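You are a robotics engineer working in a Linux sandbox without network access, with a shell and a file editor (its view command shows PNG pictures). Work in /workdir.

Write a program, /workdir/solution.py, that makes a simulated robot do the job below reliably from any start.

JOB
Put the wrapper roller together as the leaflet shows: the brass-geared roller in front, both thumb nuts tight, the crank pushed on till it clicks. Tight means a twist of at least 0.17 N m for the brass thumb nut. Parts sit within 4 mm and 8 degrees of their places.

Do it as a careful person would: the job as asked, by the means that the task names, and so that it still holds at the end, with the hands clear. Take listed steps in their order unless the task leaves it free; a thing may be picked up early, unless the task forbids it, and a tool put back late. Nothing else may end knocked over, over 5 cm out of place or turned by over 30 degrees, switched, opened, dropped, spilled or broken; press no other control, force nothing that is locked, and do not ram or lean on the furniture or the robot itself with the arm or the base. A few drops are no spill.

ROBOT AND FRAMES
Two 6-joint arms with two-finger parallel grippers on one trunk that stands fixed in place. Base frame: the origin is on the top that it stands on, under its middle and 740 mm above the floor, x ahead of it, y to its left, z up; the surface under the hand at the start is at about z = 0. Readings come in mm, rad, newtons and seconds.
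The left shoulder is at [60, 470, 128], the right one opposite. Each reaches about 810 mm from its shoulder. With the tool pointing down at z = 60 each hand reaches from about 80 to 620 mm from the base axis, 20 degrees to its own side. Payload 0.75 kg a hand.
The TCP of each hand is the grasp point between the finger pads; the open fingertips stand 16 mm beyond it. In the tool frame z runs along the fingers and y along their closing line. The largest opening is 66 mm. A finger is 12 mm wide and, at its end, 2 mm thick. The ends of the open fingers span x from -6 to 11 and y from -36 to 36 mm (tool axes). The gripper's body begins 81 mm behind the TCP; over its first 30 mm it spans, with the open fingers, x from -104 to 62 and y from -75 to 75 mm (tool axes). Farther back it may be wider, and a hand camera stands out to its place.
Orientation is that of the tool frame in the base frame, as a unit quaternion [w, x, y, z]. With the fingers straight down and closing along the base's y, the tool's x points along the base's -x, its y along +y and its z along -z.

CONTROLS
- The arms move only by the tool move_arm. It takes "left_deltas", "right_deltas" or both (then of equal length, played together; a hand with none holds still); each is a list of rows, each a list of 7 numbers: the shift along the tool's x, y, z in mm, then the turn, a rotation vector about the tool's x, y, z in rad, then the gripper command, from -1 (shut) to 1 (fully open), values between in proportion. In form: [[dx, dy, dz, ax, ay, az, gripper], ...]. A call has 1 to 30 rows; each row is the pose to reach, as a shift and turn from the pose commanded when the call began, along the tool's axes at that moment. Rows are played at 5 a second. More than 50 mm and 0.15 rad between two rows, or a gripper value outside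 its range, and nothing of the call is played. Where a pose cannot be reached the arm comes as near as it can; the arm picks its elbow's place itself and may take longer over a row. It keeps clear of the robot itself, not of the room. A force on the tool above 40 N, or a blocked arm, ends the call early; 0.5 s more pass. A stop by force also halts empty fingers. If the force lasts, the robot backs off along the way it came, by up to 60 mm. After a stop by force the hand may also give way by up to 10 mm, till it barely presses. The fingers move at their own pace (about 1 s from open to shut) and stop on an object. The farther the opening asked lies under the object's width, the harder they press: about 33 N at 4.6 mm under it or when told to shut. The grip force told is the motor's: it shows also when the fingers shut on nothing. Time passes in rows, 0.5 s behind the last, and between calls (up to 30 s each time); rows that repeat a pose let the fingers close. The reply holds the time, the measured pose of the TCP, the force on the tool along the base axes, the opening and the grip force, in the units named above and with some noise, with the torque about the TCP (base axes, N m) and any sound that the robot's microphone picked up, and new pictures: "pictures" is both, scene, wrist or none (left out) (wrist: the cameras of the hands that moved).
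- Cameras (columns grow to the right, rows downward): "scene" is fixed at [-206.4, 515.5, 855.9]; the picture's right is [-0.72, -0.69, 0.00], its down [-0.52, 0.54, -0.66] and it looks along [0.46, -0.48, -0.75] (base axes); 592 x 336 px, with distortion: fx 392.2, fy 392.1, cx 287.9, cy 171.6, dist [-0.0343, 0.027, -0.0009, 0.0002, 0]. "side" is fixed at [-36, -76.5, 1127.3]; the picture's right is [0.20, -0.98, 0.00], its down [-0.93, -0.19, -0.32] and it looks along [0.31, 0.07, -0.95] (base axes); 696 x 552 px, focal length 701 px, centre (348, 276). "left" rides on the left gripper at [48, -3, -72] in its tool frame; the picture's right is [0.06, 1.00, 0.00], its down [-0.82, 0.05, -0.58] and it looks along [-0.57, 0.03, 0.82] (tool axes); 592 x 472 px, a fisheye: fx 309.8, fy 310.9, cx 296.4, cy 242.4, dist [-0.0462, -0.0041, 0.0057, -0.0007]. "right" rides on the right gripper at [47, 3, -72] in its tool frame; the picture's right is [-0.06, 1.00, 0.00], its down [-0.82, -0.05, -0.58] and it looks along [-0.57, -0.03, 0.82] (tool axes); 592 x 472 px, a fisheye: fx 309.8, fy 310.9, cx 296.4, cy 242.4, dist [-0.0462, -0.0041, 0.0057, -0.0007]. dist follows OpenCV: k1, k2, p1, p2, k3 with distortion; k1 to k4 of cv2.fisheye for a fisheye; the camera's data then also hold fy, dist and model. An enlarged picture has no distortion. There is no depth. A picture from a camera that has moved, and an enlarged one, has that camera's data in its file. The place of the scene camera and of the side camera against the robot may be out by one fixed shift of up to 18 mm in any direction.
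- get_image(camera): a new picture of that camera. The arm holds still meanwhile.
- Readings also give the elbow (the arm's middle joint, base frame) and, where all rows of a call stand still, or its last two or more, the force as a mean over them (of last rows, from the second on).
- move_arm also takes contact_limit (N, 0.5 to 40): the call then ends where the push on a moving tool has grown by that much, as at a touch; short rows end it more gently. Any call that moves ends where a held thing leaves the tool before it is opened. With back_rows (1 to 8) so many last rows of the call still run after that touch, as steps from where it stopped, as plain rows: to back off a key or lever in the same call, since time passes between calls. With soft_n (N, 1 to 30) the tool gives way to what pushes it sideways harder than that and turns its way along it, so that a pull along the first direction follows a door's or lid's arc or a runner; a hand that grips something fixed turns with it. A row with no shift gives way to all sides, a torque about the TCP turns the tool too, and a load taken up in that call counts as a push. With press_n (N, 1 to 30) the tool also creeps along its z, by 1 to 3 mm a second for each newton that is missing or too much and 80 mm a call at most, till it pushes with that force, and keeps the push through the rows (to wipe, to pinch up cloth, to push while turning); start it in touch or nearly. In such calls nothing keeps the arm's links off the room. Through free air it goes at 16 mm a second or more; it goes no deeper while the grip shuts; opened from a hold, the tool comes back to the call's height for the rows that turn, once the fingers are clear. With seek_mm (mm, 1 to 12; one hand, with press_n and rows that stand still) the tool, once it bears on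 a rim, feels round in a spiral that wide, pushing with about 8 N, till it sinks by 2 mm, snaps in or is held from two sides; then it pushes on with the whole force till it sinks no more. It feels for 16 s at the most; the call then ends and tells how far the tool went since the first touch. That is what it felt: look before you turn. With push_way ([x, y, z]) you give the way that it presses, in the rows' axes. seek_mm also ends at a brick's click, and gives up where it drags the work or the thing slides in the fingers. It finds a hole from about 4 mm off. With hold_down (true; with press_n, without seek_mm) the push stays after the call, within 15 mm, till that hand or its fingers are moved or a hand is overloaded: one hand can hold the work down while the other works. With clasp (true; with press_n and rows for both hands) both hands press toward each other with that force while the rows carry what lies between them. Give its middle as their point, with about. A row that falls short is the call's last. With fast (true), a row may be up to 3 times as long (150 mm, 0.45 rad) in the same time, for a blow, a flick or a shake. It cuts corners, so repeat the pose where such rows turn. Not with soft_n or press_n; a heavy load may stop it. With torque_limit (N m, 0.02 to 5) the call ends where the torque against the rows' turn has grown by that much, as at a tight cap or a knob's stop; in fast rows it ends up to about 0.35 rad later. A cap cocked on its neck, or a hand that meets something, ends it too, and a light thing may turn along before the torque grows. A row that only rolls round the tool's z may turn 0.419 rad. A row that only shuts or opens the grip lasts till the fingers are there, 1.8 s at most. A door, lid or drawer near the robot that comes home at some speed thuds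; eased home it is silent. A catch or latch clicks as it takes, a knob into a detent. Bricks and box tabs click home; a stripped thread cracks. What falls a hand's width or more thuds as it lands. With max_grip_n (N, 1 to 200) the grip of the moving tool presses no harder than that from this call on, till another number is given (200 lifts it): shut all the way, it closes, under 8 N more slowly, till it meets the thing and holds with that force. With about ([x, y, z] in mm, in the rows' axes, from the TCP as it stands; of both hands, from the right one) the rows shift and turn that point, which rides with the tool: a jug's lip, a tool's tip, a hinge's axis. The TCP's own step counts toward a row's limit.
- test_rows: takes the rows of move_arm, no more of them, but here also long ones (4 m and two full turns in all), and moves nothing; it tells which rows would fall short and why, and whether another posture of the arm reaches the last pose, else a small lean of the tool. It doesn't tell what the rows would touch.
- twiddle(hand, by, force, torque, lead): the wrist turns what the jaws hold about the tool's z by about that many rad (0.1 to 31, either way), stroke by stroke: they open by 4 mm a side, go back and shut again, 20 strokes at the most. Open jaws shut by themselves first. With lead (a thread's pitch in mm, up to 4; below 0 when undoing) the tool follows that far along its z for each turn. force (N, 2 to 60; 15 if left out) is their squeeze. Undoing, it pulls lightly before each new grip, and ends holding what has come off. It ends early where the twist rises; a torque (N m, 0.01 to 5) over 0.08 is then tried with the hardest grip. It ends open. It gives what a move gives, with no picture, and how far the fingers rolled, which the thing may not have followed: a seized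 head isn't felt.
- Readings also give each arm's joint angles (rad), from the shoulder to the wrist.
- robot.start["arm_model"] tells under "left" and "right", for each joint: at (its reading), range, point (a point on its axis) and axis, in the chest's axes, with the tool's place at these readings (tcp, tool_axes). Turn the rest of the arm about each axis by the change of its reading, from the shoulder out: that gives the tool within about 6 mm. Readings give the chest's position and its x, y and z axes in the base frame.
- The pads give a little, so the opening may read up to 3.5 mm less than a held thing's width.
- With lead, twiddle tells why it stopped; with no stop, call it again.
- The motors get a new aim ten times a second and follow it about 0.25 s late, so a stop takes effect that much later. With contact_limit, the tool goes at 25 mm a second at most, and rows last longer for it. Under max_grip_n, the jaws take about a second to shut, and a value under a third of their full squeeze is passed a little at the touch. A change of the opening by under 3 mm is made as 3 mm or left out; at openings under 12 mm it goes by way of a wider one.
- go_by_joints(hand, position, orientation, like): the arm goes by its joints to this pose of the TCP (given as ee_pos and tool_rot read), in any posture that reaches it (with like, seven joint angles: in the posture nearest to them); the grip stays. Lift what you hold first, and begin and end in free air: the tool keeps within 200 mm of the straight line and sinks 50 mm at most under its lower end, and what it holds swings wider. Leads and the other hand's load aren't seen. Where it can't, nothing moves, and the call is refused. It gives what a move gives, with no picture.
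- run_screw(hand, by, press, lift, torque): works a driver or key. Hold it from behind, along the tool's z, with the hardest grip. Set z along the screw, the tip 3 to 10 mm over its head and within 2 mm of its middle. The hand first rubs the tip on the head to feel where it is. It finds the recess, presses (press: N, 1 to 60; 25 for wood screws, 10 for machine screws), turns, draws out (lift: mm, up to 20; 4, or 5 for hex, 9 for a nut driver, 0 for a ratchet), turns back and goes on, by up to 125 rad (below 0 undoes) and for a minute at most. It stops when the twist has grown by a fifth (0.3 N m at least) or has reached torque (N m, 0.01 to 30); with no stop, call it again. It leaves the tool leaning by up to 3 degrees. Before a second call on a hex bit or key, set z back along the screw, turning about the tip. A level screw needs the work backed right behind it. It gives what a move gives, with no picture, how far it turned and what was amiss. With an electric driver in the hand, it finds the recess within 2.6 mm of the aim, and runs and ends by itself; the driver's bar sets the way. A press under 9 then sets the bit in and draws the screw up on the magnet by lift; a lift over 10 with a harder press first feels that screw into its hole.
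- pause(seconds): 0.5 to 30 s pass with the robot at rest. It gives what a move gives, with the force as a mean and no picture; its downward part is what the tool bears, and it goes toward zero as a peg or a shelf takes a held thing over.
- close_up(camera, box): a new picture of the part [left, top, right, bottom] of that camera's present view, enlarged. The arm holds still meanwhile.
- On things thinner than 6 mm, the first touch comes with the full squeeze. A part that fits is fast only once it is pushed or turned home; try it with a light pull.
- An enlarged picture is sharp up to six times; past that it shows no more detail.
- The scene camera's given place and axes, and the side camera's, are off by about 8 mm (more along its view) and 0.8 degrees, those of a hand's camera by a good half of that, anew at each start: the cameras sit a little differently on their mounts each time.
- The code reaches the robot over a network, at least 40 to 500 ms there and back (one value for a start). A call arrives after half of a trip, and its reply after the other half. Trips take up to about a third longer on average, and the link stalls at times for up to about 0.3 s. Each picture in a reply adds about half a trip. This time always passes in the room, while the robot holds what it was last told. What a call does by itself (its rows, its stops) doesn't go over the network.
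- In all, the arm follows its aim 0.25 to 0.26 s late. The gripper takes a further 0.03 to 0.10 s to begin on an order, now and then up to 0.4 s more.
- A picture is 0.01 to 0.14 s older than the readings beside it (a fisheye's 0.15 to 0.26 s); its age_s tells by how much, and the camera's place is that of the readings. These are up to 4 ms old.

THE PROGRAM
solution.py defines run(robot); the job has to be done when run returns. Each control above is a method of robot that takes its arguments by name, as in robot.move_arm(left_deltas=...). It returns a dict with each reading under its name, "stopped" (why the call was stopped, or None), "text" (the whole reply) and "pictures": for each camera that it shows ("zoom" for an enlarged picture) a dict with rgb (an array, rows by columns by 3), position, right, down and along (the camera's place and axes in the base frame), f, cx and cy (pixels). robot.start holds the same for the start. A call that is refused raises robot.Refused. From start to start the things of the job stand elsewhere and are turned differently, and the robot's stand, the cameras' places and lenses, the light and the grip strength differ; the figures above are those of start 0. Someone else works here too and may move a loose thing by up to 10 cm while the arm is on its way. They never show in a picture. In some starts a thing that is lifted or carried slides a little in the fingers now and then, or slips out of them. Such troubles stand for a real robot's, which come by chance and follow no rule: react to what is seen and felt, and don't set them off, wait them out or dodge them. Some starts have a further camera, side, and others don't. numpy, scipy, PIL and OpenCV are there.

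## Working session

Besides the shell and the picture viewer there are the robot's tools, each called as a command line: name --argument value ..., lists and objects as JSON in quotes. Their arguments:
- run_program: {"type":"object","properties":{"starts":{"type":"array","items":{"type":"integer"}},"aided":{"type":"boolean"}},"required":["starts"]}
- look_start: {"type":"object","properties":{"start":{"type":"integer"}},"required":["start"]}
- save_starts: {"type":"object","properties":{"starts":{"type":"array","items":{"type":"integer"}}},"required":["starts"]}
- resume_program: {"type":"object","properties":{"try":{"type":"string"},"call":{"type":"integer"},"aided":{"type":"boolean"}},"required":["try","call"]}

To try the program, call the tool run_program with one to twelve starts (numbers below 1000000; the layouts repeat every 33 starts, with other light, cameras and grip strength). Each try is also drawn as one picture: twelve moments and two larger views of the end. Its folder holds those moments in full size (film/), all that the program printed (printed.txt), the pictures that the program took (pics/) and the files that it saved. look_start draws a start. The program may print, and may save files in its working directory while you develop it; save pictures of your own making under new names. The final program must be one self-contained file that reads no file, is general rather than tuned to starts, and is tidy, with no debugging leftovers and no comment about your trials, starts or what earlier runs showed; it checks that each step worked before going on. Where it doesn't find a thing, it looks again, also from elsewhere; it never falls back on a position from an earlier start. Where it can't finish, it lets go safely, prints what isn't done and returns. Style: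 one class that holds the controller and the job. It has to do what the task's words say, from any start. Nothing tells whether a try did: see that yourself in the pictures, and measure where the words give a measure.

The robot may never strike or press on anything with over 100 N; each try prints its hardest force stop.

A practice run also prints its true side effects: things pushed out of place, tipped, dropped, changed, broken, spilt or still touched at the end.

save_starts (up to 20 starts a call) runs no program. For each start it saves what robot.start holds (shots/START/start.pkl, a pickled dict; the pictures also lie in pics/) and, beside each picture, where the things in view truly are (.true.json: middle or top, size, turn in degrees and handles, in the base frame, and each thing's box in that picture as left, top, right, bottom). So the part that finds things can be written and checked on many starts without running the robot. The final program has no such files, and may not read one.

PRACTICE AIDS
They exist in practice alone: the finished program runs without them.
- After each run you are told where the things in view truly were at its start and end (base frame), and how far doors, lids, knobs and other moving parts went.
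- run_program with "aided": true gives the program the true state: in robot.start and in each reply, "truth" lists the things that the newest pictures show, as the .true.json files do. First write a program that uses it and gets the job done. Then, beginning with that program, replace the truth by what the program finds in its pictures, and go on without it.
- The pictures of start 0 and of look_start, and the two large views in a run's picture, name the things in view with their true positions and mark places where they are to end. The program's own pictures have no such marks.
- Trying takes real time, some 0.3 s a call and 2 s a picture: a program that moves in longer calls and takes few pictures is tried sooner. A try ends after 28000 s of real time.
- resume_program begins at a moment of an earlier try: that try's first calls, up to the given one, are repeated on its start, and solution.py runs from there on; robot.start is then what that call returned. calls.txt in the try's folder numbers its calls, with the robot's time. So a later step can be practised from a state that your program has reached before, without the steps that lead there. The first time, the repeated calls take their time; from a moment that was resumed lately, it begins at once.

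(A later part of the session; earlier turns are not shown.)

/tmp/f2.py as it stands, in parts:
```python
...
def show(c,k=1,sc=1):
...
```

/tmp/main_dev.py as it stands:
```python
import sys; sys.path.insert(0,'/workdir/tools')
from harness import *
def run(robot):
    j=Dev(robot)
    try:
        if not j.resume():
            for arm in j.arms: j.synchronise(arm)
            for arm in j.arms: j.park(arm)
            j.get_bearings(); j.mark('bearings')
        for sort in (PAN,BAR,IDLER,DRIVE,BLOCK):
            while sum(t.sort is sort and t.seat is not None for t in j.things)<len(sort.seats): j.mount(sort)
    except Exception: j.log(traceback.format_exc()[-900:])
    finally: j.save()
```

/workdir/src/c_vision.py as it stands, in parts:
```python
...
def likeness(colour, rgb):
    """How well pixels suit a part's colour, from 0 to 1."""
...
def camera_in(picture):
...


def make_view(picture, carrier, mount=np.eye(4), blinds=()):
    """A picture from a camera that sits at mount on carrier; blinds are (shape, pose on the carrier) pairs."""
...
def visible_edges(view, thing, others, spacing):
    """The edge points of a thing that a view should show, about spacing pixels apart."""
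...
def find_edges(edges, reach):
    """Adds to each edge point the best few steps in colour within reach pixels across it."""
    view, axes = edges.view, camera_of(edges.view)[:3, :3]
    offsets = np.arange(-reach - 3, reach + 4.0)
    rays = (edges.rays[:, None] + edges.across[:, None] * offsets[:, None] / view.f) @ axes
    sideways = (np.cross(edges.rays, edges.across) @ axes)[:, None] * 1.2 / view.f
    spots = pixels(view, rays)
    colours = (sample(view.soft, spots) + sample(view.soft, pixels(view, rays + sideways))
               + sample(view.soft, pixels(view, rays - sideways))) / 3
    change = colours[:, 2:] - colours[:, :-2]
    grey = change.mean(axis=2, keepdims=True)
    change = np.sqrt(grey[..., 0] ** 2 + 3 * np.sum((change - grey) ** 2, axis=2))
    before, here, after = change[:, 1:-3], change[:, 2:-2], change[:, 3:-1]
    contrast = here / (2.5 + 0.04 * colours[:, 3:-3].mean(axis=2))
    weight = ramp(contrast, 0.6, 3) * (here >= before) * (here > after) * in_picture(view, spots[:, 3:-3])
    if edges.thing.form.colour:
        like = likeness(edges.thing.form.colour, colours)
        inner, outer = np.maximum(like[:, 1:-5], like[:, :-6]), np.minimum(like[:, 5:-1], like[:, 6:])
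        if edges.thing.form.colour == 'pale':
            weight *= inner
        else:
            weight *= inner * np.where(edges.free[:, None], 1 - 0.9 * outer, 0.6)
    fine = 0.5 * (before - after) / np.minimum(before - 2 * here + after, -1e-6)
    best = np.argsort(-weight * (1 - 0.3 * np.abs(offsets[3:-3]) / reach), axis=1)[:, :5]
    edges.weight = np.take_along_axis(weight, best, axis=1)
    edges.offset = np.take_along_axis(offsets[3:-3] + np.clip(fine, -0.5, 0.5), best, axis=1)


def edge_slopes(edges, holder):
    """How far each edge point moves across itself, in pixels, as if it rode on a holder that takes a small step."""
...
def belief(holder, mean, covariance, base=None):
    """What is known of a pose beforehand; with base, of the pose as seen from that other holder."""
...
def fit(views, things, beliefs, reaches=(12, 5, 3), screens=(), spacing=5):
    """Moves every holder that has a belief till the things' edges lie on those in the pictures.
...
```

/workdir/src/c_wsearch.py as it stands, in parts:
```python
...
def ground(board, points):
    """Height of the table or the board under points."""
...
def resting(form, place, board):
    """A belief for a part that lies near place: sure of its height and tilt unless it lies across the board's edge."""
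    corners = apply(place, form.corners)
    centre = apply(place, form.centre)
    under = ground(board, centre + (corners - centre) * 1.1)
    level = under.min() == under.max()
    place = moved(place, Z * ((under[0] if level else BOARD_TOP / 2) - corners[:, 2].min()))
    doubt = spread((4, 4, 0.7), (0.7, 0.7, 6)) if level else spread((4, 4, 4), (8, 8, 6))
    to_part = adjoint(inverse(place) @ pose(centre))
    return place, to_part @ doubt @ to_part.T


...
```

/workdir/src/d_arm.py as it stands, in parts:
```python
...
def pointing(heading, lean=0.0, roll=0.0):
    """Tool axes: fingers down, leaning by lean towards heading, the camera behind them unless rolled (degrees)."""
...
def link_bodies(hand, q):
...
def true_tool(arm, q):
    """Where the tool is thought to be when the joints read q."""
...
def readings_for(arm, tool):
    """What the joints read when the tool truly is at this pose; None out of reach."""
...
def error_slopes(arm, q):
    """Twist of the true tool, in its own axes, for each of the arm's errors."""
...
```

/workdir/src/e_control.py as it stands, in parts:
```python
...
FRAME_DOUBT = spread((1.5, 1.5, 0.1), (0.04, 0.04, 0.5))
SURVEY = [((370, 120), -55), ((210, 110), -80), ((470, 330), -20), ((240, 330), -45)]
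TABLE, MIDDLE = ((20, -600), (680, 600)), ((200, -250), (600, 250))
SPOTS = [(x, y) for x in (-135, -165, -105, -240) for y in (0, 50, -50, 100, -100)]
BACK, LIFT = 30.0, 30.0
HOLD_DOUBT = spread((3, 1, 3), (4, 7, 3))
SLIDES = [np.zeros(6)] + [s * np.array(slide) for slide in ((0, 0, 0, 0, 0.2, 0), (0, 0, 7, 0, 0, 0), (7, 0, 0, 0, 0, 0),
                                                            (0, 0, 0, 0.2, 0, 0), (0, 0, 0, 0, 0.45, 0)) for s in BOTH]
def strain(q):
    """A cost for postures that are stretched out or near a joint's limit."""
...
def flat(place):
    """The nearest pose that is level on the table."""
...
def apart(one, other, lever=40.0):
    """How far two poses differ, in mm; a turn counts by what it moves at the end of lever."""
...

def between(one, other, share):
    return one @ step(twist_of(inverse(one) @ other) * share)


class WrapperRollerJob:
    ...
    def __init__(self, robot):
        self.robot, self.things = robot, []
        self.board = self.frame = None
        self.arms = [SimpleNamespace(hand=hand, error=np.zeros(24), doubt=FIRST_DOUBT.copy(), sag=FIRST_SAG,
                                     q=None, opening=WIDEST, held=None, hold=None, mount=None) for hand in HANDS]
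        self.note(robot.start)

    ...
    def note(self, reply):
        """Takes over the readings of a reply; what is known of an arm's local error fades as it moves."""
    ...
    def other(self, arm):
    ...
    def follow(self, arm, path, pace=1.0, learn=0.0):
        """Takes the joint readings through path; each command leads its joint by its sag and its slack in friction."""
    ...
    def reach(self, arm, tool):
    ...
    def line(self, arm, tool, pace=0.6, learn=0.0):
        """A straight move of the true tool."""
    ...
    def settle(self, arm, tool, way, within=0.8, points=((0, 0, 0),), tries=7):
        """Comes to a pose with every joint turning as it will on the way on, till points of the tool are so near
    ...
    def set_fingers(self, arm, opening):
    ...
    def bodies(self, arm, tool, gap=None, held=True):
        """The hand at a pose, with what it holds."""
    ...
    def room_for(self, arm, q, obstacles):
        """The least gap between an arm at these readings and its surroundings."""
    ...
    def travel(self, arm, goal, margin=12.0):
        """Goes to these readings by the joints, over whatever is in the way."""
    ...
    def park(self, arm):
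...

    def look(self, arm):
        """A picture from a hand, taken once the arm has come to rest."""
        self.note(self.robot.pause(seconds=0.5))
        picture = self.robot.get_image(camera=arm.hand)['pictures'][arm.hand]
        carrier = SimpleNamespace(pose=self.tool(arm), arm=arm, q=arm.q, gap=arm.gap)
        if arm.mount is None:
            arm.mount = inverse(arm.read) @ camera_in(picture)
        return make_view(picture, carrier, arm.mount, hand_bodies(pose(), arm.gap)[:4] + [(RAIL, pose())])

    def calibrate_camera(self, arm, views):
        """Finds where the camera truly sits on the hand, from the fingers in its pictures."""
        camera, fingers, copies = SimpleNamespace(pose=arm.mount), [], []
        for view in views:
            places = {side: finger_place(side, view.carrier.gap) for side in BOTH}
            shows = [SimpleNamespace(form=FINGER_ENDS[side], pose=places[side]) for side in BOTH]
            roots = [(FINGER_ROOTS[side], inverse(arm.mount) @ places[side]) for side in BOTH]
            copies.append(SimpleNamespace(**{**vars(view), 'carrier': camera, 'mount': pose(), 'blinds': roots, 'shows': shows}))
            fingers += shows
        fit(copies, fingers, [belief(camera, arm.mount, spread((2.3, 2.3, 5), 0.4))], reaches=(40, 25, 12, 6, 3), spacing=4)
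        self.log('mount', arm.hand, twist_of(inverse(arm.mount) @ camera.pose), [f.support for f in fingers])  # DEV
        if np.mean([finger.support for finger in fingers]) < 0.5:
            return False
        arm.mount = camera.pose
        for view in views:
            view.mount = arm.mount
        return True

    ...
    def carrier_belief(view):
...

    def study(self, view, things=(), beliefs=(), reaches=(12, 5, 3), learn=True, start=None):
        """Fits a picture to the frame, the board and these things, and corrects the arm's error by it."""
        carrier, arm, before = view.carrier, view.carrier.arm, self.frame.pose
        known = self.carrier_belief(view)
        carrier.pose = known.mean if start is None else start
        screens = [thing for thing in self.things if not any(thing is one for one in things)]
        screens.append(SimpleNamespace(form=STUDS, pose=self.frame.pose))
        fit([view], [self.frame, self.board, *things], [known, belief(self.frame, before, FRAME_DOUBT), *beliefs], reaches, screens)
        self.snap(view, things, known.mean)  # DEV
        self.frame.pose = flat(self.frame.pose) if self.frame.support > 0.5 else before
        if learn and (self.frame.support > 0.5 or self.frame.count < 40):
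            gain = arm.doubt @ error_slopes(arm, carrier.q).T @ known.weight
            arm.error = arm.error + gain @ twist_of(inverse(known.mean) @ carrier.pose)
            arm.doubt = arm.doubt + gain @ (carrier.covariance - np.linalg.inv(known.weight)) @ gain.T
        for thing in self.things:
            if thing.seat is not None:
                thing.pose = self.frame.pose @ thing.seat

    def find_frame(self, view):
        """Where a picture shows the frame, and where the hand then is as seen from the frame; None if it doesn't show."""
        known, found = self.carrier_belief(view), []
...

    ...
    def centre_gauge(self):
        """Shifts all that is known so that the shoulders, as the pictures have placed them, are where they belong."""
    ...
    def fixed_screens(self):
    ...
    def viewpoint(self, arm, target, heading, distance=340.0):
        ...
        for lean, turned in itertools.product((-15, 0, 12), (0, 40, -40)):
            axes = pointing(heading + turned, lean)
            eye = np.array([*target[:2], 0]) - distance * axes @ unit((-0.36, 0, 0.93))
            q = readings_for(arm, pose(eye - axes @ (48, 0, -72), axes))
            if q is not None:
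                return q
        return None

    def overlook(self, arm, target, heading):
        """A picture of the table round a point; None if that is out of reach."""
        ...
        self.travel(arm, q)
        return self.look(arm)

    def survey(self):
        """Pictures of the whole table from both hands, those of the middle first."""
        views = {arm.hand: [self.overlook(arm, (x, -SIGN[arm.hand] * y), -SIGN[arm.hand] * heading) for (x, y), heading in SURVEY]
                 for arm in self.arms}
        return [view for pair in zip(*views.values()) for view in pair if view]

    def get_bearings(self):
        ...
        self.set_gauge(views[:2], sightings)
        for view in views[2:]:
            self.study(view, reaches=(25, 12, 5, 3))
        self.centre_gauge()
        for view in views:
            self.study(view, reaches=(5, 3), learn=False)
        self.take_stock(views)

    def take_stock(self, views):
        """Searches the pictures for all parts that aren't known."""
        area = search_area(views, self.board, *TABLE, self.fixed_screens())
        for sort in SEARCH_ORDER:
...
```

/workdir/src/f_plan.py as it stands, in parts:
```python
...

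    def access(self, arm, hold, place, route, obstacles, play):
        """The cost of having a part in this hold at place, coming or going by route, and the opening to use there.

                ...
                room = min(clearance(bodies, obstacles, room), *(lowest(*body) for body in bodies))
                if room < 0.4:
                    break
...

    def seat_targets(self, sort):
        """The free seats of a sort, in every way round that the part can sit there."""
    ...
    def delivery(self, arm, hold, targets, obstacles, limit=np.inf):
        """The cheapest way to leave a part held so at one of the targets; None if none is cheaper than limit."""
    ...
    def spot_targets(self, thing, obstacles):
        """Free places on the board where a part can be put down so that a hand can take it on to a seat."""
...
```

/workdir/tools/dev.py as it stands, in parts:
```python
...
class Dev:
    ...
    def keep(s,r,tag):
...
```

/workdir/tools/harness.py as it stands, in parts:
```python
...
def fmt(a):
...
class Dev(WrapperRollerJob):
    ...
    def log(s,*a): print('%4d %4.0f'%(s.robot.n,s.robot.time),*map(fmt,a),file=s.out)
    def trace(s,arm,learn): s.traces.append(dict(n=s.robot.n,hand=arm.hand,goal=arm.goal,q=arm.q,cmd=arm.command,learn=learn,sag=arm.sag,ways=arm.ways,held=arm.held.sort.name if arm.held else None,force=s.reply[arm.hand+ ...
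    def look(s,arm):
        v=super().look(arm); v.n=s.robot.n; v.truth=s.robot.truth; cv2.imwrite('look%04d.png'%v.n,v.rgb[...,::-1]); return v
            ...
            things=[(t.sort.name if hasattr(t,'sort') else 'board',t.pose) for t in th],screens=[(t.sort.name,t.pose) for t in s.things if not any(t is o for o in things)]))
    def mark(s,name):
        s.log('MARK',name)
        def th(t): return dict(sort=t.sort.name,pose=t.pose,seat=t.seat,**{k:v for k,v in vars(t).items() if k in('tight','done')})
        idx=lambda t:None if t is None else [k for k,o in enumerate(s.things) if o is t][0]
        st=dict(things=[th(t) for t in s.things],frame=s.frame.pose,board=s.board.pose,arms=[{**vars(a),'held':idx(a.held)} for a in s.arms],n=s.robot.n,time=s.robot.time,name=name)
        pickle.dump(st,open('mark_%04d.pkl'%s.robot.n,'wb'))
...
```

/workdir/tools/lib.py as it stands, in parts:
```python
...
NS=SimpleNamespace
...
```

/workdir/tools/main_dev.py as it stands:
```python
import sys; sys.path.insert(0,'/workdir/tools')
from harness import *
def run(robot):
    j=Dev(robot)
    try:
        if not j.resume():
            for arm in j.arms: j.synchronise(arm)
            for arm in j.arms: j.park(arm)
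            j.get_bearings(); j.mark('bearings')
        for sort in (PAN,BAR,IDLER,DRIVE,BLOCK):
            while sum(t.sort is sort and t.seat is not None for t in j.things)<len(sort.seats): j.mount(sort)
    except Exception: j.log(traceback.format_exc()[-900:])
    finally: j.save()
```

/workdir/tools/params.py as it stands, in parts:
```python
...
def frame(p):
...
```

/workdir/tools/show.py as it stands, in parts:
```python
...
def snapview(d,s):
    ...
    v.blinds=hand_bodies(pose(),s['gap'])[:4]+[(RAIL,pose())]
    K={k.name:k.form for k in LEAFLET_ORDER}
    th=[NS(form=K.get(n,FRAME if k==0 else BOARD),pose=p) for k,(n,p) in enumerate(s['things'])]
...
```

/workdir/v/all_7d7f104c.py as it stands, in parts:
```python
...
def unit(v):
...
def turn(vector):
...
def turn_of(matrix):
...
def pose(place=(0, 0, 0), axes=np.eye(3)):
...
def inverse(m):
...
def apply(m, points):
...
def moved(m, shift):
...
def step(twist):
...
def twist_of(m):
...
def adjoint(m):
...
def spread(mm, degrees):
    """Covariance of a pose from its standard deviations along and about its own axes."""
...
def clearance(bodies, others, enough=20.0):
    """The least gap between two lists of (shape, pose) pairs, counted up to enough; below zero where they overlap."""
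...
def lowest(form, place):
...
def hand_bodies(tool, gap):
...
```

View /workdir/v/m.png

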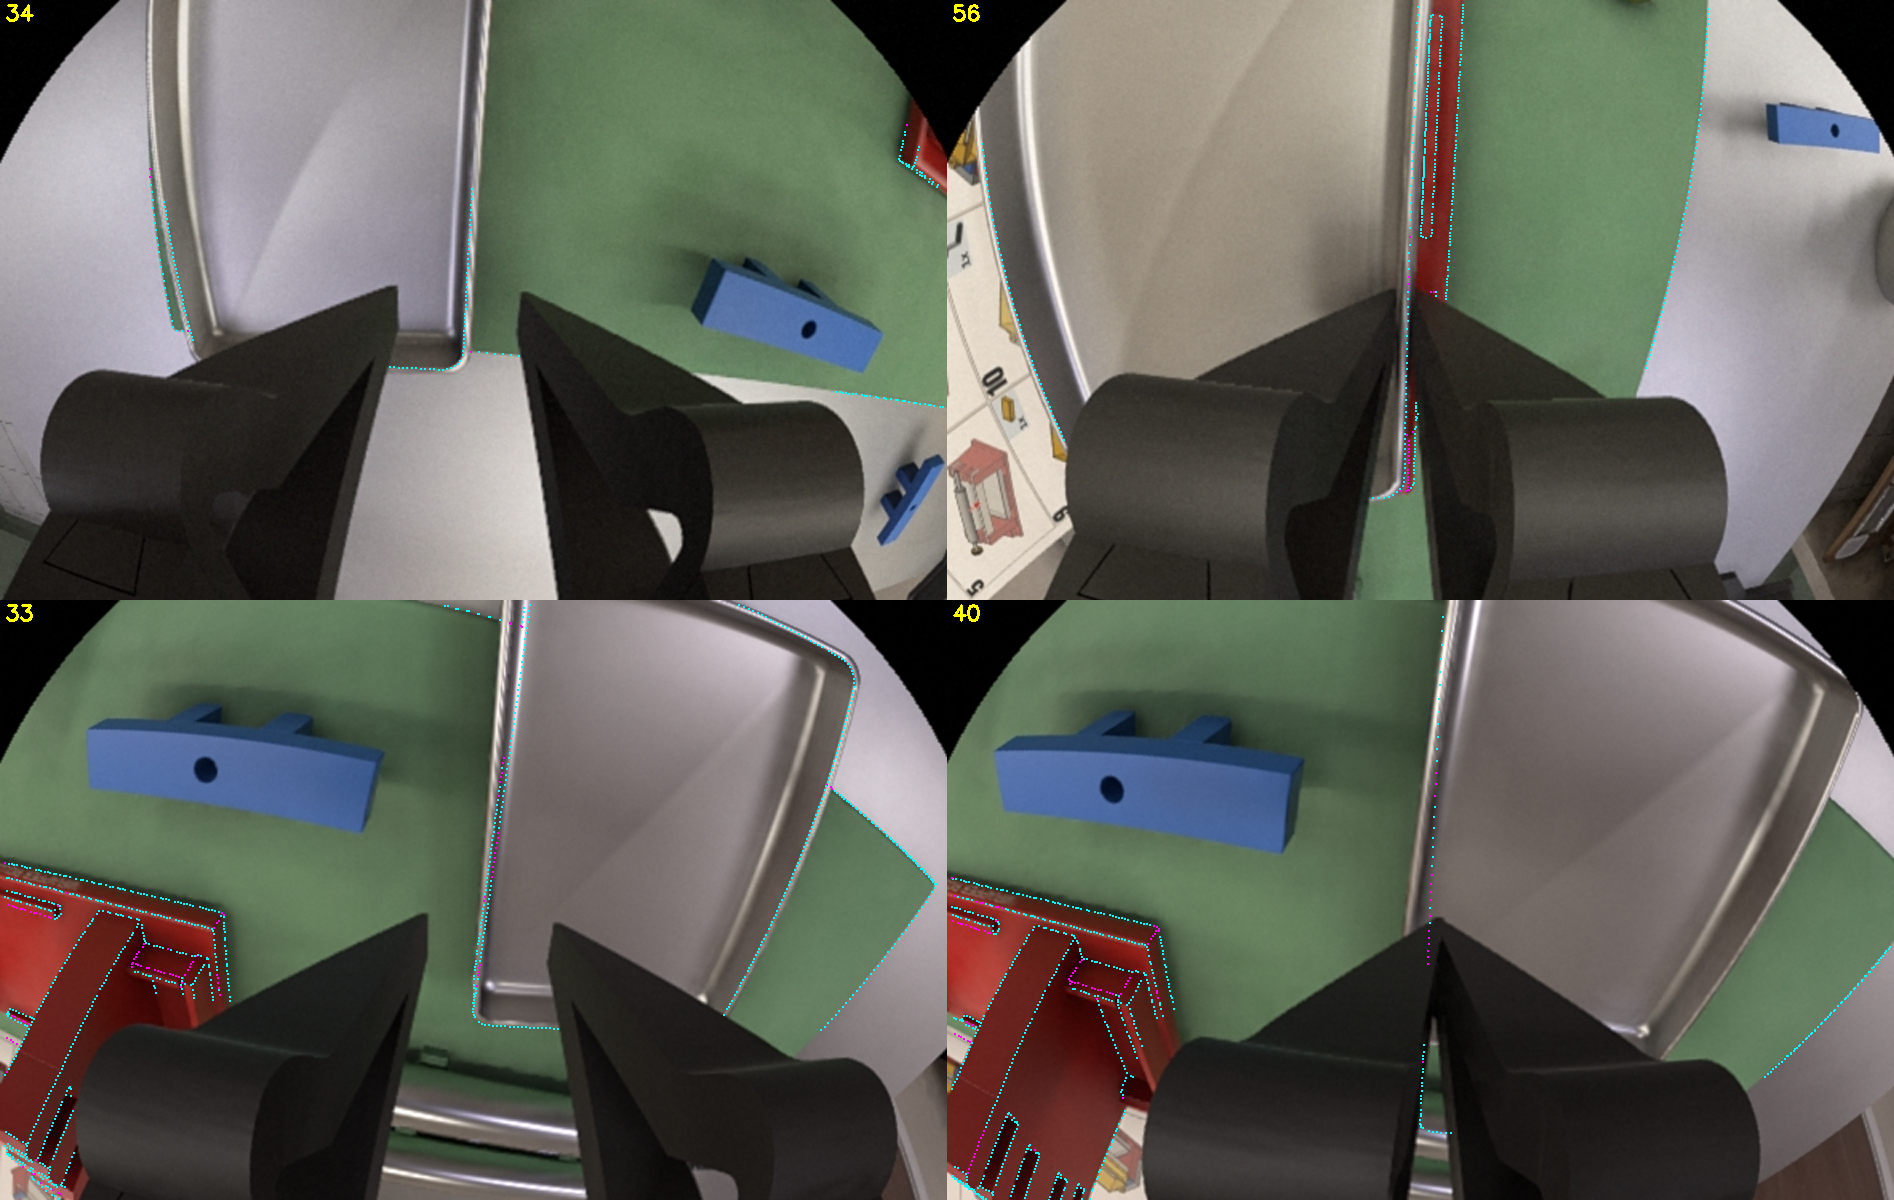

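```bash
cd /workdir; ls -l --time-style=full-iso runs/021_start*/look0007.png runs/021_start*/dev.pkl | cut -c30-; python3 - <<'E'
p='src/c_vision.py'; s=open(p).read()
old=s[s.index("    if edges.thing.form.colour:\n        like"):s.index("    fine = 0.5")]
new='''    colour = edges.thing.form.colour
    like = likeness(colour or 'pale', colours)
    inner, outer = np.maximum(like[:, 1:-5], like[:, :-6]), np.minimum(like[:, 5:-1], like[:, 6:])
    if colour in (None, 'pale'):
        weight *= (inner if colour else 1) * (1 - 0.6 * outer)
    else:
        weight *= inner * np.where(edges.free[:, None], 1 - 0.9 * outer, 0.6)
'''
s=s.replace(old,new); open(p,'w').write(s)

p='src/c_wsearch.py'; s=open(p).read()
old=s[s.index("    under = ground(board, centre + (corners - centre) * 1.1)"):s.index("    doubt = spread((4, 4, 0.7)")]
new='''    carried = ground(board, centre + np.clip((corners - centre) * 1.1, -24, 24)).min()
    level = carried == ground(board, centre + (corners - centre) * 1.1).max()
    place = moved(place, Z * ((carried if level else BOARD_TOP / 2) - corners[:, 2].min()))
'''
s=s.replace(old,new); open(p,'w').write(s)

p='src/e_control.py'; s=open(p).read()
old=s[s.index("    def look(self, arm):"):s.index("    def calibrate_camera")]
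new='''    def look(self, *arms):
        """Pictures from these hands, taken once the arms have come to rest."""
        self.note(self.robot.pause(seconds=0.5))
        for arm in arms:
            picture, partner = self.robot.get_image(camera=arm.hand)['pictures'][arm.hand], self.other(arm)
            if arm.mount is None:
                arm.mount = inverse(arm.read) @ camera_in(picture)
            carrier = SimpleNamespace(pose=self.tool(arm), arm=arm, q=arm.q, gap=arm.gap)
            blinds = hand_bodies(self.tool(partner), partner.gap) + link_bodies(partner.hand, partner.q)
            blinds = [(form, inverse(carrier.pose) @ place) for form, place in blinds]
            arm.view = make_view(picture, carrier, arm.mount, hand_bodies(pose(), arm.gap)[:4] + [(RAIL, pose())] + blinds)
            self.keep(arm.view)  # DEV
        return [arm.view for arm in arms]

'''
s=s.replace(old,new)
old=s[s.index("    def study(self"):s.index("    def find_frame")]
new='''    def study(self, views, things=(), beliefs=(), reaches=(12, 5, 3), learn=True):
        """Fits pictures to the frame, the board and these things, and corrects the arms' errors by them."""
        before, known = self.frame.pose, [self.carrier_belief(view) for view in views]
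        screens = [thing for thing in self.things if not any(thing is one for one in things)]
        screens.append(SimpleNamespace(form=STUDS, pose=self.frame.pose))
        fit(views, [self.frame, self.board, *things], [*known, belief(self.frame, before, FRAME_DOUBT), *beliefs], reaches, screens)
        self.snap(views, things, [prior.mean for prior in known])  # DEV
        self.frame.pose = flat(self.frame.pose) if self.frame.support > 0.5 else before
        if learn and (self.frame.support > 0.5 or self.frame.count < 40):
            for prior in known:
                carrier, arm = prior.holder, prior.holder.arm
                gain = arm.doubt @ error_slopes(arm, carrier.q).T @ prior.weight
                arm.error = arm.error + gain @ twist_of(inverse(prior.mean) @ carrier.pose)
                arm.doubt = arm.doubt + gain @ (carrier.covariance - np.linalg.inv(prior.weight)) @ gain.T
        for thing in self.things:
            if thing.seat is not None:
                thing.pose = self.frame.pose @ thing.seat

'''
s=s.replace(old,new)
s=s.replace("""        for view in views:
            self.study(view, reaches=(3,), start=view.carrier.pose)
""","""        self.study(views, reaches=(3,))
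""")
s=s.replace("""        for view in views[2:]:
            self.study(view, reaches=(25, 12, 5, 3))
        self.centre_gauge()
        for view in views:
            self.study(view, reaches=(5, 3), learn=False)
""","""        for view in views[2:]:
            view.carrier.pose = self.carrier_belief(view).mean
            self.study([view], reaches=(25, 12, 5, 3))
        self.centre_gauge()
        for view in views:
            view.carrier.pose = self.carrier_belief(view).mean
            self.study([view], reaches=(5, 3), learn=False)
""")
s=s.replace("""            axes = pointing(heading + turned, lean)
            eye = np.array([*target[:2], 0]) - distance * axes @ unit((-0.36, 0, 0.93))
            q = readings_for(arm, pose(eye - axes @ (48, 0, -72), axes))
""","""            q = readings_for(arm, aimed(pointing(heading + turned, lean), (*target[:2], 0), distance))
""")
s=s.replace("        return self.look(arm)\n","        return self.look(arm)[0]\n")
s=s.replace('''def between(one''','''def aimed(axes, target, distance):
    """The tool pose with these axes at which the camera has a point well in view, so far away."""
    return pose(target - axes @ (distance * unit((-0.36, 0, 0.93)) + (48, 0, -72)), axes)


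def between(one''')
open(p,'w').write(s)

p='src/f_plan.py'; s=open(p).read()
s=s.replace("def access(self, arm, hold, place, route, obstacles, play):","def access(self, arm, hold, place, route, obstacles, play):")
s=s.replace("if room < 0.4:","if room < (-0.8 if arm.held else 0.4):")
open(p,'w').write(s)

p='tools/harness.py'; s=open(p).read()
old=s[s.index("    def look(s,arm):"):s.index("    def mark(s,name):")]
new='''    def keep(s,v):
        v.n=s.robot.n; cv2.imwrite('look%04d.png'%v.n,v.rgb[...,::-1])
    def snap(s,views,things,expected):
        th=[s.frame,s.board,*things]
        s.log('  study',' '.join('%s%d %s'%(v.carrier.arm.hand[0],v.n,fmt(twist_of(inverse(e)@v.carrier.pose))) for v,e in zip(views,expected)),' '.join('%s:%.2f/%d'%(t.sort.name[:5] if hasattr(t,'sort') else 'fb'[t is s.board],getattr(t,'support',0),getattr(t,'count',0)) for t in th))
        for view,e in zip(views,expected):
            p=s.other(view.carrier.arm)
            s.snaps.append(dict(n=view.n,view={k:v for k,v in vars(view).items() if k not in('rgb','soft','blinds','carrier','shows')},carrier=view.carrier.pose,q=view.carrier.q,gap=view.carrier.gap,hand=view.carrier.arm.hand,expected=e,partner=(p.hand,p.q,s.tool(p),p.gap),
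            things=[(t.sort.name if hasattr(t,'sort') else 'board',t.pose) for t in th],screens=[(t.sort.name,t.pose) for t in s.things if not any(t is o for o in things)]))
    def true(s,name):
        """true place of things of that name, in the true frame's axes"""
        T=s.robot.truth or []; fr=[t for t in T if 'frame' in t['name']]
        if not fr: return None
        R=turn(Z*(fr[0]['yaw']+90)*DEG); o=np.array(fr[0]['centre'])-R@(0,14,77)
        return ' '.join('%s yaw %d tilt %d'%(fmt(R.T@(np.array(t['centre'])-o)),t['yaw'],t['tilt']) for t in T if name.split()[0] in t['name'].split())+' frame %s %d'%(fr[0]['centre'][:2],fr[0]['yaw'])
'''
s=s.replace(old,new)
s=s.replace("arms=[{**vars(a),'held':idx(a.held)} for a in s.arms]","arms=[{**vars(a),'held':idx(a.held),'view':NS(**{**vars(a.view),'soft':None,'blinds':(),'carrier':None})} for a in s.arms]")
s=s.replace("if k in('tight','done')","if k in('tight','done','tries')")
open(p,'w').write(s)
p='tools/show.py'; s=open(p).read()
s=s.replace("    K={k.name","    if 'partner' in s: h,q,T,g=s['partner']; v.blinds+=[(f,inverse(s['carrier'])@p) for f,p in hand_bodies(T,g)+link_bodies(h,q)]\n    K={k.name")
open(p,'w').write(s)
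E
cat > src/g_handle.py <<'E'

    # ------------------------------------------------------------ watching a part

    def refit(self, views, thing, starts, doubt):
        """Fits a part alone from one start after another, till its outline is found; keeps the best."""
        screens, tried = [self.frame] + [other for other in self.things if other is not thing], []
        for start in starts:
            thing.pose = start
            fit(views, [thing], [belief(thing, start, doubt)], (24, 12, 5, 3), screens)
            tried.append((thing.support, thing.pose))
            if thing.support > 0.8:
                break
        thing.support, thing.pose = max(tried, key=lambda one: one[0])

    def inspect(self, thing, arms, shifts=(6 * X, -6 * X, 6 * Y, -6 * Y)):
        """Looks at a part that isn't in a hand; False if it isn't about where it was thought to be."""
        views, before = self.look(*arms), thing.pose
        self.study(views, learn=False)
        if lowest(thing.form, before) < BOARD_TOP + 4:
            mean, doubt = resting(thing.form, before, self.board)
        else:
            mean, doubt = before, spread(3, 4)
        self.refit(views, thing, [moved(mean, shift) for shift in (0 * Z, *shifts)], doubt)
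        self.study(views, [thing], [belief(thing, mean, doubt)], (5, 3))
        if thing.support < 0.5:
            thing.pose = before
        return thing.support >= 0.5

    def check_hold(self, arm, watched=False):
        """Looks how the part sits in the fingers and where the hand is, with the other hand too if that watches."""
        views = self.look(arm, self.other(arm)) if watched else self.look(arm)
        hand, thing, to_part = views[0].carrier, arm.held, adjoint(inverse(arm.hold))
        if arm.gap < 0.7:
            raise RuntimeError(f'the {thing.sort.name} has left the fingers')
        doubt = to_part @ HOLD_DOUBT @ to_part.T
        thing.pose = hand.pose @ arm.hold
        self.study(views, learn=False)
        self.refit(views, thing, [hand.pose @ step(slide) @ arm.hold for slide in SLIDES], doubt)
        self.study(views, [thing], [belief(thing, arm.hold, doubt, hand)], (5, 3))
        self.log('  hold', twist_of(inverse(hand.pose) @ thing.pose @ inverse(arm.hold)), arm.gap, 'at', inverse(self.frame.pose) @ thing.pose @ pose(thing.form.centre), self.true(thing.sort.name) if watched else '')  # DEV
        if thing.support > 0.4:
            arm.hold = inverse(hand.pose) @ thing.pose

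    def post_lookout(self, arm, tools):
        """Sends the other hand to where it best sees the held part at the last of these poses; False if there is no place."""
        partner, form, place = self.other(arm), arm.held.form, tools[-1] @ arm.hold
        busy = [body for tool in tools for body in self.bodies(arm, tool, WIDEST) + link_bodies(arm.hand, self.reach(arm, tool))]
        screens = [SimpleNamespace(form=one, pose=there) for one, there in self.obstacles() + hand_bodies(tools[-1], arm.gap)]
        part, centre = SimpleNamespace(form=form, pose=place), apply(place, form.centre)
        x, y, _ = centre - SHOULDER[partner.hand]
        scale, options = np.repeat((1, form.radius), 3), []
        partner.opening = WIDEST
        for turned, lean, roll, distance in itertools.product((0, 25, -25, 50, -50), (5, 25, 45), (0, 140, -140), (210, 270)):
            tool = aimed(pointing(np.arctan2(y, x) / DEG + turned, lean, roll), centre, distance)
            q = readings_for(partner, tool)
            if q is None or self.room_for(partner, q, self.obstacles()) < 19:
                continue
            if clearance(hand_bodies(tool, WIDEST) + link_bodies(partner.hand, q), busy, 45) < 45:
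                continue
            view = SimpleNamespace(**{**vars(partner.view), 'carrier': SimpleNamespace(pose=tool),
                                      'blinds': hand_bodies(pose(), WIDEST)[:4]})
            edges = visible_edges(view, part, screens, 5)
            slopes = edge_slopes(edges, part)[edges.free] / scale
            doubt = np.trace(np.linalg.inv(slopes.T @ slopes + np.eye(6)))
            options.append((doubt + (strain(q) + abs(roll) / 300) / 10, q))
        if options:
            self.log('  lookout', len(options), min(o[0] for o in options))  # DEV
            self.travel(partner, min(options, key=lambda option: option[0])[1])
        return bool(options)

    def forget(self, thing):
        """Strikes a part off what is known; the search for it begins where it last was."""
        self.things = [other for other in self.things if other is not thing]
        self.last_place = apply(thing.pose, thing.form.centre)

    def locate(self, sort):
        """A part of a sort that is still to be mounted; looks for one near by and then all over if none is known."""
        for attempt in range(4):
            loose = [thing for thing in self.things if thing.sort is sort and thing.seat is None]
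            if loose:
                return max(loose, key=lambda thing: thing.pose[2, 3] > 60)
            if attempt == 0 and self.last_place is not None:
                middle, arm = self.last_place[:2], self.arms[int(self.last_place[1] < 0)]
                x, y = middle - SHOULDER[arm.hand][:2]
                views = [self.overlook(arm, middle, np.arctan2(y, x) / DEG + turned) for turned in (-35, 35)]
                bounds = middle - 190, middle + 190
            elif attempt < 3:
                views, bounds = self.survey(25 * attempt - 25), TABLE
            self.last_place, views = None, [view for view in views if view]
            for view in views:
                self.study([view], reaches=(20, 10, 5, 3))
            if views and attempt < 3:
                self.take_stock(views, bounds)
        raise RuntimeError(f'no {sort.name} was found')

    # ------------------------------------------------------------ handling a part

    def hover(self, arm, tool, thing):
        """The farthest of some poses behind a tool pose that is in reach and clear."""
        obstacles = self.obstacles([thing])
        for back in (55, 42):
            q = readings_for(arm, tool @ pose(-Z * back))
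            if q is not None and self.room_for(arm, q, obstacles) > 8:
                return tool @ pose(-Z * back)
        return tool @ pose(-Z * BACK)

    def take(self, thing):
        """Picks a part up, unless a close look shows it so far off that it needs a new plan."""
        plan, before = self.plan(thing), thing.pose
        if plan is None:
            self.forget(thing)
            raise RuntimeError(f'no hand can take the {thing.sort.name}')
        arm, hold = plan.arm, plan.hold
        self.log('PLAN', thing.sort.name, thing.pose, plan.arm.hand, plan.cost, 'open', plan.opening, 'to', plan.leave.target.place, plan.leave.drop, plan.leave.opening)  # DEV
        self.park(self.other(arm))
        arm.opening = plan.opening
        self.travel(arm, self.reach(arm, self.hover(arm, thing.pose @ hold.tool, thing)))
        if not self.inspect(thing, [arm]):
            self.forget(thing)
            raise RuntimeError(f'the {thing.sort.name} is not where it was')
        self.log('  seen', twist_of(inverse(before) @ thing.pose))  # DEV
        if apart(before, thing.pose) > 7:
            return
        tool = thing.pose @ hold.tool
        self.settle(arm, tool @ pose(-Z * 24), tool[:3, 2], 1.3)
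        self.line(arm, tool, 0.3)
        self.log('  at grasp', twist_of(inverse(tool) @ self.tool(arm)))  # DEV
        self.set_fingers(arm, 0)
        self.log('  shut', twist_of(inverse(tool) @ self.tool(arm)), arm.gap)  # DEV
        if abs(arm.gap - hold.width + 1) > 5 or arm.gap < 0.7:
            self.set_fingers(arm, plan.opening)
            raise RuntimeError(f'the fingers did not shut on the {thing.sort.name}')
        reached = inverse(tool) @ self.tool(arm)
        arm.held, arm.width, arm.tries = thing, hold.width, 0
        arm.hold = inverse(hold.tool @ step(twist_of(reached) * (1, 0, 1, 0, 1, 0)))
        self.line(arm, moved(tool, LIFT * Z), 0.3, learn=0.7)
        self.check_hold(arm)

    def tool_for(self, arm, target, offset):
        """The tool's pose with the part that it holds at an offset from a target."""
        place = target.place if target.seat is None else self.frame.pose @ target.seat
        return moved(place, offset) @ inverse(arm.hold)

    def align(self, arm, target, offset, way, watched):
        """Brings the held part to an offset from a target, by sight."""
        form = arm.held.form
        for _ in range(3):
            self.check_hold(arm, watched)
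            tool, points = self.tool_for(arm, target, offset), apply(arm.hold, 0.7 * box(*zip(form.low, form.high)))
            far = apart(self.tool(arm), tool)
            off = self.settle(arm, tool, way, arm.held.sort.slack if watched else 2.0, points)
            self.log('  align', far, off)  # DEV
            if far < 4:
                break

    def advance(self, arm, tool, way, stride=5.0):
        """Goes on in short steps while the hand follows; tells how far short of the pose it stays."""
        start = true_tool(arm, arm.goal)
        count = int(apart(start, tool) / stride) + 1
        for k in range(count):
            aim = between(start, tool, (k + 1) / count)
            self.line(arm, aim)
            self.log('    step', (tool[:3, 3] - aim[:3, 3]) @ way, self.tool(arm)[:3, 3] - aim[:3, 3], self.reply[arm.hand + '_ft_force'])  # DEV
            if (aim[:3, 3] - self.tool(arm)[:3, 3]) @ way > 4.5:
                break
        return (tool[:3, 3] - self.tool(arm)[:3, 3]) @ way

    def release(self, arm, opening):
        """Opens the fingers and draws them off the part."""
        thing, tool = arm.held, self.tool(arm)
        thing.pose, arm.held = tool @ arm.hold, None
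        if apart(true_tool(arm, arm.goal), tool) > 2.5:
            self.follow(arm, [arm.q])
        self.set_fingers(arm, opening)
        self.line(arm, self.hover(arm, tool, thing), 0.3)

    def onward(self, arm):
        """Where and how to leave the held part: in its seat if the hold allows, else on a free spot."""
        hold, obstacles = SimpleNamespace(tool=inverse(arm.hold), width=arm.width), self.obstacles()
        leave = self.delivery(arm, hold, self.seat_targets(arm.held.sort), obstacles) if arm.tries < 4 else None
        leave = leave or self.delivery(arm, hold, self.spot_targets(arm.held, obstacles), obstacles)
        if leave is None:
            raise RuntimeError(f'there is no place for the {arm.held.sort.name}')
        return leave

    def deliver(self, arm):
        """Takes the held part to its target, lets go of it there and looks how it lies."""
        thing, leave = arm.held, self.onward(arm)
        target, way = leave.target, -unit(leave.target.route[-1])
        self.log('DELIVER', thing.sort.name, arm.hand, leave.cost, 'to', target.place, leave.drop, leave.opening)  # DEV
        arm.tries += 1
        tools = [self.tool_for(arm, target, offset) for offset in target.route]
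        if apart(self.tool(arm), tools[0]) > 15:
            self.park(self.other(arm))
        self.travel(arm, self.reach(arm, tools[0]))
        end = self.tool_for(arm, target, -way * leave.drop)
        watched = target.seat is not None and self.post_lookout(arm, [end, end @ pose(-Z * 55), *tools])
        arm.way_out = list(tools[:1])
        for k, offset in enumerate(target.route):
            if k and self.advance(arm, self.tool_for(arm, target, offset), way, 9) > 5:
                raise RuntimeError(f'the {thing.sort.name} was held up on its way')
            self.align(arm, target, offset, way, watched)
            arm.way_out.insert(0, self.tool(arm))
        short = self.advance(arm, self.tool_for(arm, target, -way * (leave.drop or -1)), way)
        self.log('  short', short, self.true(thing.sort.name))  # DEV
        if short > 4.5:
            raise RuntimeError(f'the {thing.sort.name} did not go in')
        arm.way_out = []
        self.release(arm, leave.opening)
        thing.pose = target.place if target.seat is None else self.frame.pose @ target.seat
        self.set_fingers(arm, WIDEST)
        self.confirm(thing, target, self.arms if watched else [arm])

    def confirm(self, thing, target, arms):
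        """Looks at a part that was let go, and notes its seat if it is in it."""
        way = unit(target.route[-1])
        if not self.inspect(thing, arms, [way * rise for rise in (6, 12, 20, 28)]):
            self.forget(thing)
            raise RuntimeError(f'the {thing.sort.name} is not where it was let go')
        seat = inverse(self.frame.pose) @ thing.pose
        self.log('  left at', thing.sort.name, thing.support, seat, self.true(thing.sort.name))  # DEV
        if target.seat is not None:
            if not seated(thing.sort, seat):
                raise RuntimeError(f'the {thing.sort.name} is not in its seat')
            thing.seat = seat

    # ------------------------------------------------------------ the job

    def recover(self):
        """After a step that failed: takes note of what has left the fingers and gets the hands into free air."""
        for arm in self.arms:
            if arm.held and arm.gap < 0.7:
                arm.held.pose = self.tool(arm) @ arm.hold
                self.forget(arm.held)
                arm.held = None
            way_out, arm.way_out = arm.way_out, []
            if not way_out and self.room_for(arm, arm.q, self.obstacles()) < 5:
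                way_out = [moved(self.tool(arm), LIFT * Z) if arm.held else self.tool(arm) @ pose(-Z * BACK)]
            for tool in way_out:
                self.line(arm, tool, 0.3)

    def done(self, sort):
        return sum(thing.sort is sort and thing.seat is not None for thing in self.things) == len(sort.seats)

    def mount(self, sort):
        """Gets all parts of a sort into their seats, going on from however things stand after a mishap."""
        failures, trouble = 0, None
        while not self.done(sort):
            try:
                if trouble:
                    trouble = None
                    self.recover()
                arm = next((arm for arm in self.arms if arm.held), None)
                self.mark('step ' + sort.name)  # DEV
                if arm:
                    self.deliver(arm)
                else:
                    self.take(self.locate(sort))
            except RuntimeError as error:
                self.log('TROUBLE', error)  # DEV
                failures, trouble = failures + 1, error
                if failures > PATIENCE:
                    raise
E
python3 - <<'E'
p='/workdir/src/e_control.py'; s=open(p).read()
s=s.replace("""    def survey(self):
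        \"\"\"Pictures of the whole table from both hands, those of the middle first.\"\"\"
        views = {arm.hand: [self.overlook(arm, (x, -SIGN[arm.hand] * y), -SIGN[arm.hand] * heading) for (x, y), heading in SURVEY]
                 for arm in self.arms}""","""    def survey(self, turned=0):
        \"\"\"Pictures of the whole table from both hands, those of the middle first.\"\"\"
        views = {arm.hand: [self.overlook(arm, (x, -SIGN[arm.hand] * y), -SIGN[arm.hand] * (heading + turned))
                            for (x, y), heading in SURVEY] for arm in self.arms}""")
s=s.replace("self.take_stock(views)\n","self.take_stock(views, TABLE)\n").replace("def take_stock(self, views):","def take_stock(self, views, bounds):").replace("self.board, *TABLE, self.fixed_screens()","self.board, *bounds, self.fixed_screens()")
s=s.replace("self.board = self.frame = None","self.board = self.frame = self.last_place = None")
s=s.replace("held=None, hold=None, mount=None) for hand in HANDS]","held=None, hold=None, mount=None, way_out=[]) for hand in HANDS]")
s=s.replace("BACK, LIFT = 30.0, 30.0","BACK, LIFT, PATIENCE = 30.0, 30.0, 5")
s=s.replace('''def between(one''','''def seated(sort, place):
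    """Whether a part at this place on the frame is well within what counts as its seat."""
    for seat, flip in itertools.product(sort.seats, sort.alike):
        miss = inverse(seat @ flip) @ place
        angle = np.linalg.norm(turn_of(miss[:3, :3])) if sort.spin is None else np.arccos(min(1, sort.spin @ miss[:3, :3] @ sort.spin))
        if np.linalg.norm(apply(miss, sort.form.centre) - sort.form.centre) < 3.6 and angle < 6 * DEG:
            return True
    return False


def between(one''')
open(p,'w').write(s)
p='/workdir/tools/main_dev.py'; s=open(p).read()
s=s.replace("            while sum(t.sort is sort and t.seat is not None for t in j.things)<len(sort.seats): j.mount(sort)","            j.mount(sort)")
open(p,'w').write(s)
E
cp tools/main_dev.py solution.py; python3 -c "
import sys; sys.path.insert(0,'tools'); import harness"
```

```text
56 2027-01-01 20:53:48.328310936 +0000 runs/021_start12/dev.pkl
84 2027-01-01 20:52:18.716307661 +0000 runs/021_start12/look0007.png
72 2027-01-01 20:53:13.570916559 +0000 runs/021_start5/dev.pkl
62 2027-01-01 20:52:18.800307664 +0000 runs/021_start5/look0007.png
```

run_program --starts '[5,12]' --aided true

```text
start 5: the program ran to its end; ended at 235 s after 161 calls; force stops 0; side effects: roll pan is still touched; picture: runs/022_start5/film.png
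truly, at the start (base frame, mm): steel flour pan middle [274.0, 270.0, 18.0], turned -166.0 degrees; white wiper bar middle [515.0, -290.0, 23.0], turned -90.0 degrees; drive roller middle [490.0, 281.0, 25.0], turned 0.0 degrees; blue bearing block middle [280.0, 145.0, 23.0], turned 0.0 degrees; white wiper bar middle [470.0, -290.0, 23.0], turned -90.0 degrees; idler roller middle [420.0, 292.0, 25.0], turned 0.0 degrees; blue bearing block middle [225.0, 52.0, 19.0], turned 55.0 degrees; yellow hopper middle [204.0, -325.0, 26.0], turned -55.0 degrees; grey gear guard middle [375.0, -195.0, 58.0], turned -90.0 degrees; brass thumb nut middle [294.0, -44.0, 17.0], turned 3.0 degrees; brass thumb nut middle [275.0, -155.0, 17.0], turned -90.0 degrees; crank middle [400.0, -317.0, 19.0], turned 0.0 degrees; red roller frame middle [415.0, 14.0, 77.0], turned -90.0 degrees; green drying board middle [385.0, 0.0, 11.0], turned -90.0 degrees; wrapper roller leaflet middle [637.0, 0.0, 133.0], turned -90.0 degrees
truly, at the end (base frame, mm): steel flour pan middle [416.0, 6.0, 132.0], turned 90.0 degrees; white wiper bar middle [515.0, -290.0, 23.0], turned -90.0 degrees; drive roller middle [490.0, 281.0, 25.0], turned 0.0 degrees; blue bearing block middle [280.0, 145.0, 23.0], turned 0.0 degrees; white wiper bar middle [470.0, -290.0, 23.0], turned -90.0 degrees; idler roller middle [420.0, 292.0, 25.0], turned 0.0 degrees; blue bearing block middle [225.0, 52.0, 19.0], turned 55.0 degrees; yellow hopper middle [204.0, -325.0, 26.0], turned -55.0 degrees; grey gear guard middle [375.0, -195.0, 58.0], turned -90.0 degrees; brass thumb nut middle [294.0, -44.0, 17.0], turned 3.0 degrees; brass thumb nut middle [275.0, -155.0, 17.0], turned -90.0 degrees; crank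 middle [400.0, -317.0, 19.0], turned 0.0 degrees; red roller frame middle [415.0, 14.0, 77.0], turned -90.0 degrees; green drying board middle [385.0, 0.0, 11.0], turned -90.0 degrees; wrapper roller leaflet middle [637.0, 0.0, 133.0], turned -90.0 degrees
calls 161 pics 29 real 231 cpu 33

start 12: the program ran to its end; ended at 90 s after 45 calls; force stops 0; side effects: roll pan is still touched; picture: runs/022_start12/film.png
truly, at the start (base frame, mm): steel flour pan middle [307.0, 354.0, 18.0], turned -176.0 degrees; white wiper bar middle [515.0, -290.0, 23.0], turned -90.0 degrees; drive roller middle [490.0, 281.0, 25.0], turned 0.0 degrees; blue bearing block middle [151.0, -46.0, 15.0], turned -75.0 degrees; white wiper bar middle [470.0, -290.0, 23.0], turned -90.0 degrees; idler roller middle [420.0, 292.0, 25.0], turned 0.0 degrees; blue bearing block middle [274.0, 184.0, 23.0], turned 175.0 degrees; yellow hopper middle [199.0, -313.0, 26.0], turned 47.0 degrees; grey gear guard middle [375.0, -195.0, 58.0], turned -90.0 degrees; brass thumb nut middle [275.0, -85.0, 17.0], turned -90.0 degrees; brass thumb nut middle [295.0, -172.0, 17.0], turned 2.0 degrees; crank middle [400.0, -317.0, 19.0], turned 0.0 degrees; red roller frame middle [415.0, 14.0, 77.0], turned -90.0 degrees; green drying board middle [385.0, 0.0, 11.0], turned -90.0 degrees; wrapper roller leaflet middle [644.0, 4.0, 133.0], turned -90.0 degrees
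truly, at the end (base frame, mm): steel flour pan middle [420.0, -3.0, 133.0], turned 91.0 degrees; white wiper bar middle [515.0, -290.0, 23.0], turned -90.0 degrees; drive roller middle [490.0, 281.0, 25.0], turned 0.0 degrees; blue bearing block middle [151.0, -46.0, 15.0], turned -75.0 degrees; white wiper bar middle [470.0, -290.0, 23.0], turned -90.0 degrees; idler roller middle [420.0, 292.0, 25.0], turned 0.0 degrees; blue bearing block middle [274.0, 184.0, 23.0], turned 175.0 degrees; yellow hopper middle [199.0, -313.0, 26.0], turned 47.0 degrees; grey gear guard middle [375.0, -195.0, 58.0], turned -90.0 degrees; brass thumb nut middle [275.0, -85.0, 17.0], turned -90.0 degrees; brass thumb nut middle [295.0, -172.0, 17.0], turned 2.0 degrees; crank middle [400.0, -317.0, 19.0], turned 0.0 degrees; red roller frame middle [415.0, 14.0, 77.0], turned -90.0 degrees; green drying board middle [385.0, 0.0, 11.0], turned -90.0 degrees; wrapper roller leaflet middle [644.0, 4.0, 133.0], turned -90.0 degrees; delivery label middle [295.0, -650.0, 75.0], turned -90.0 degrees
calls 45 pics 10 real 82 cpu 18
```

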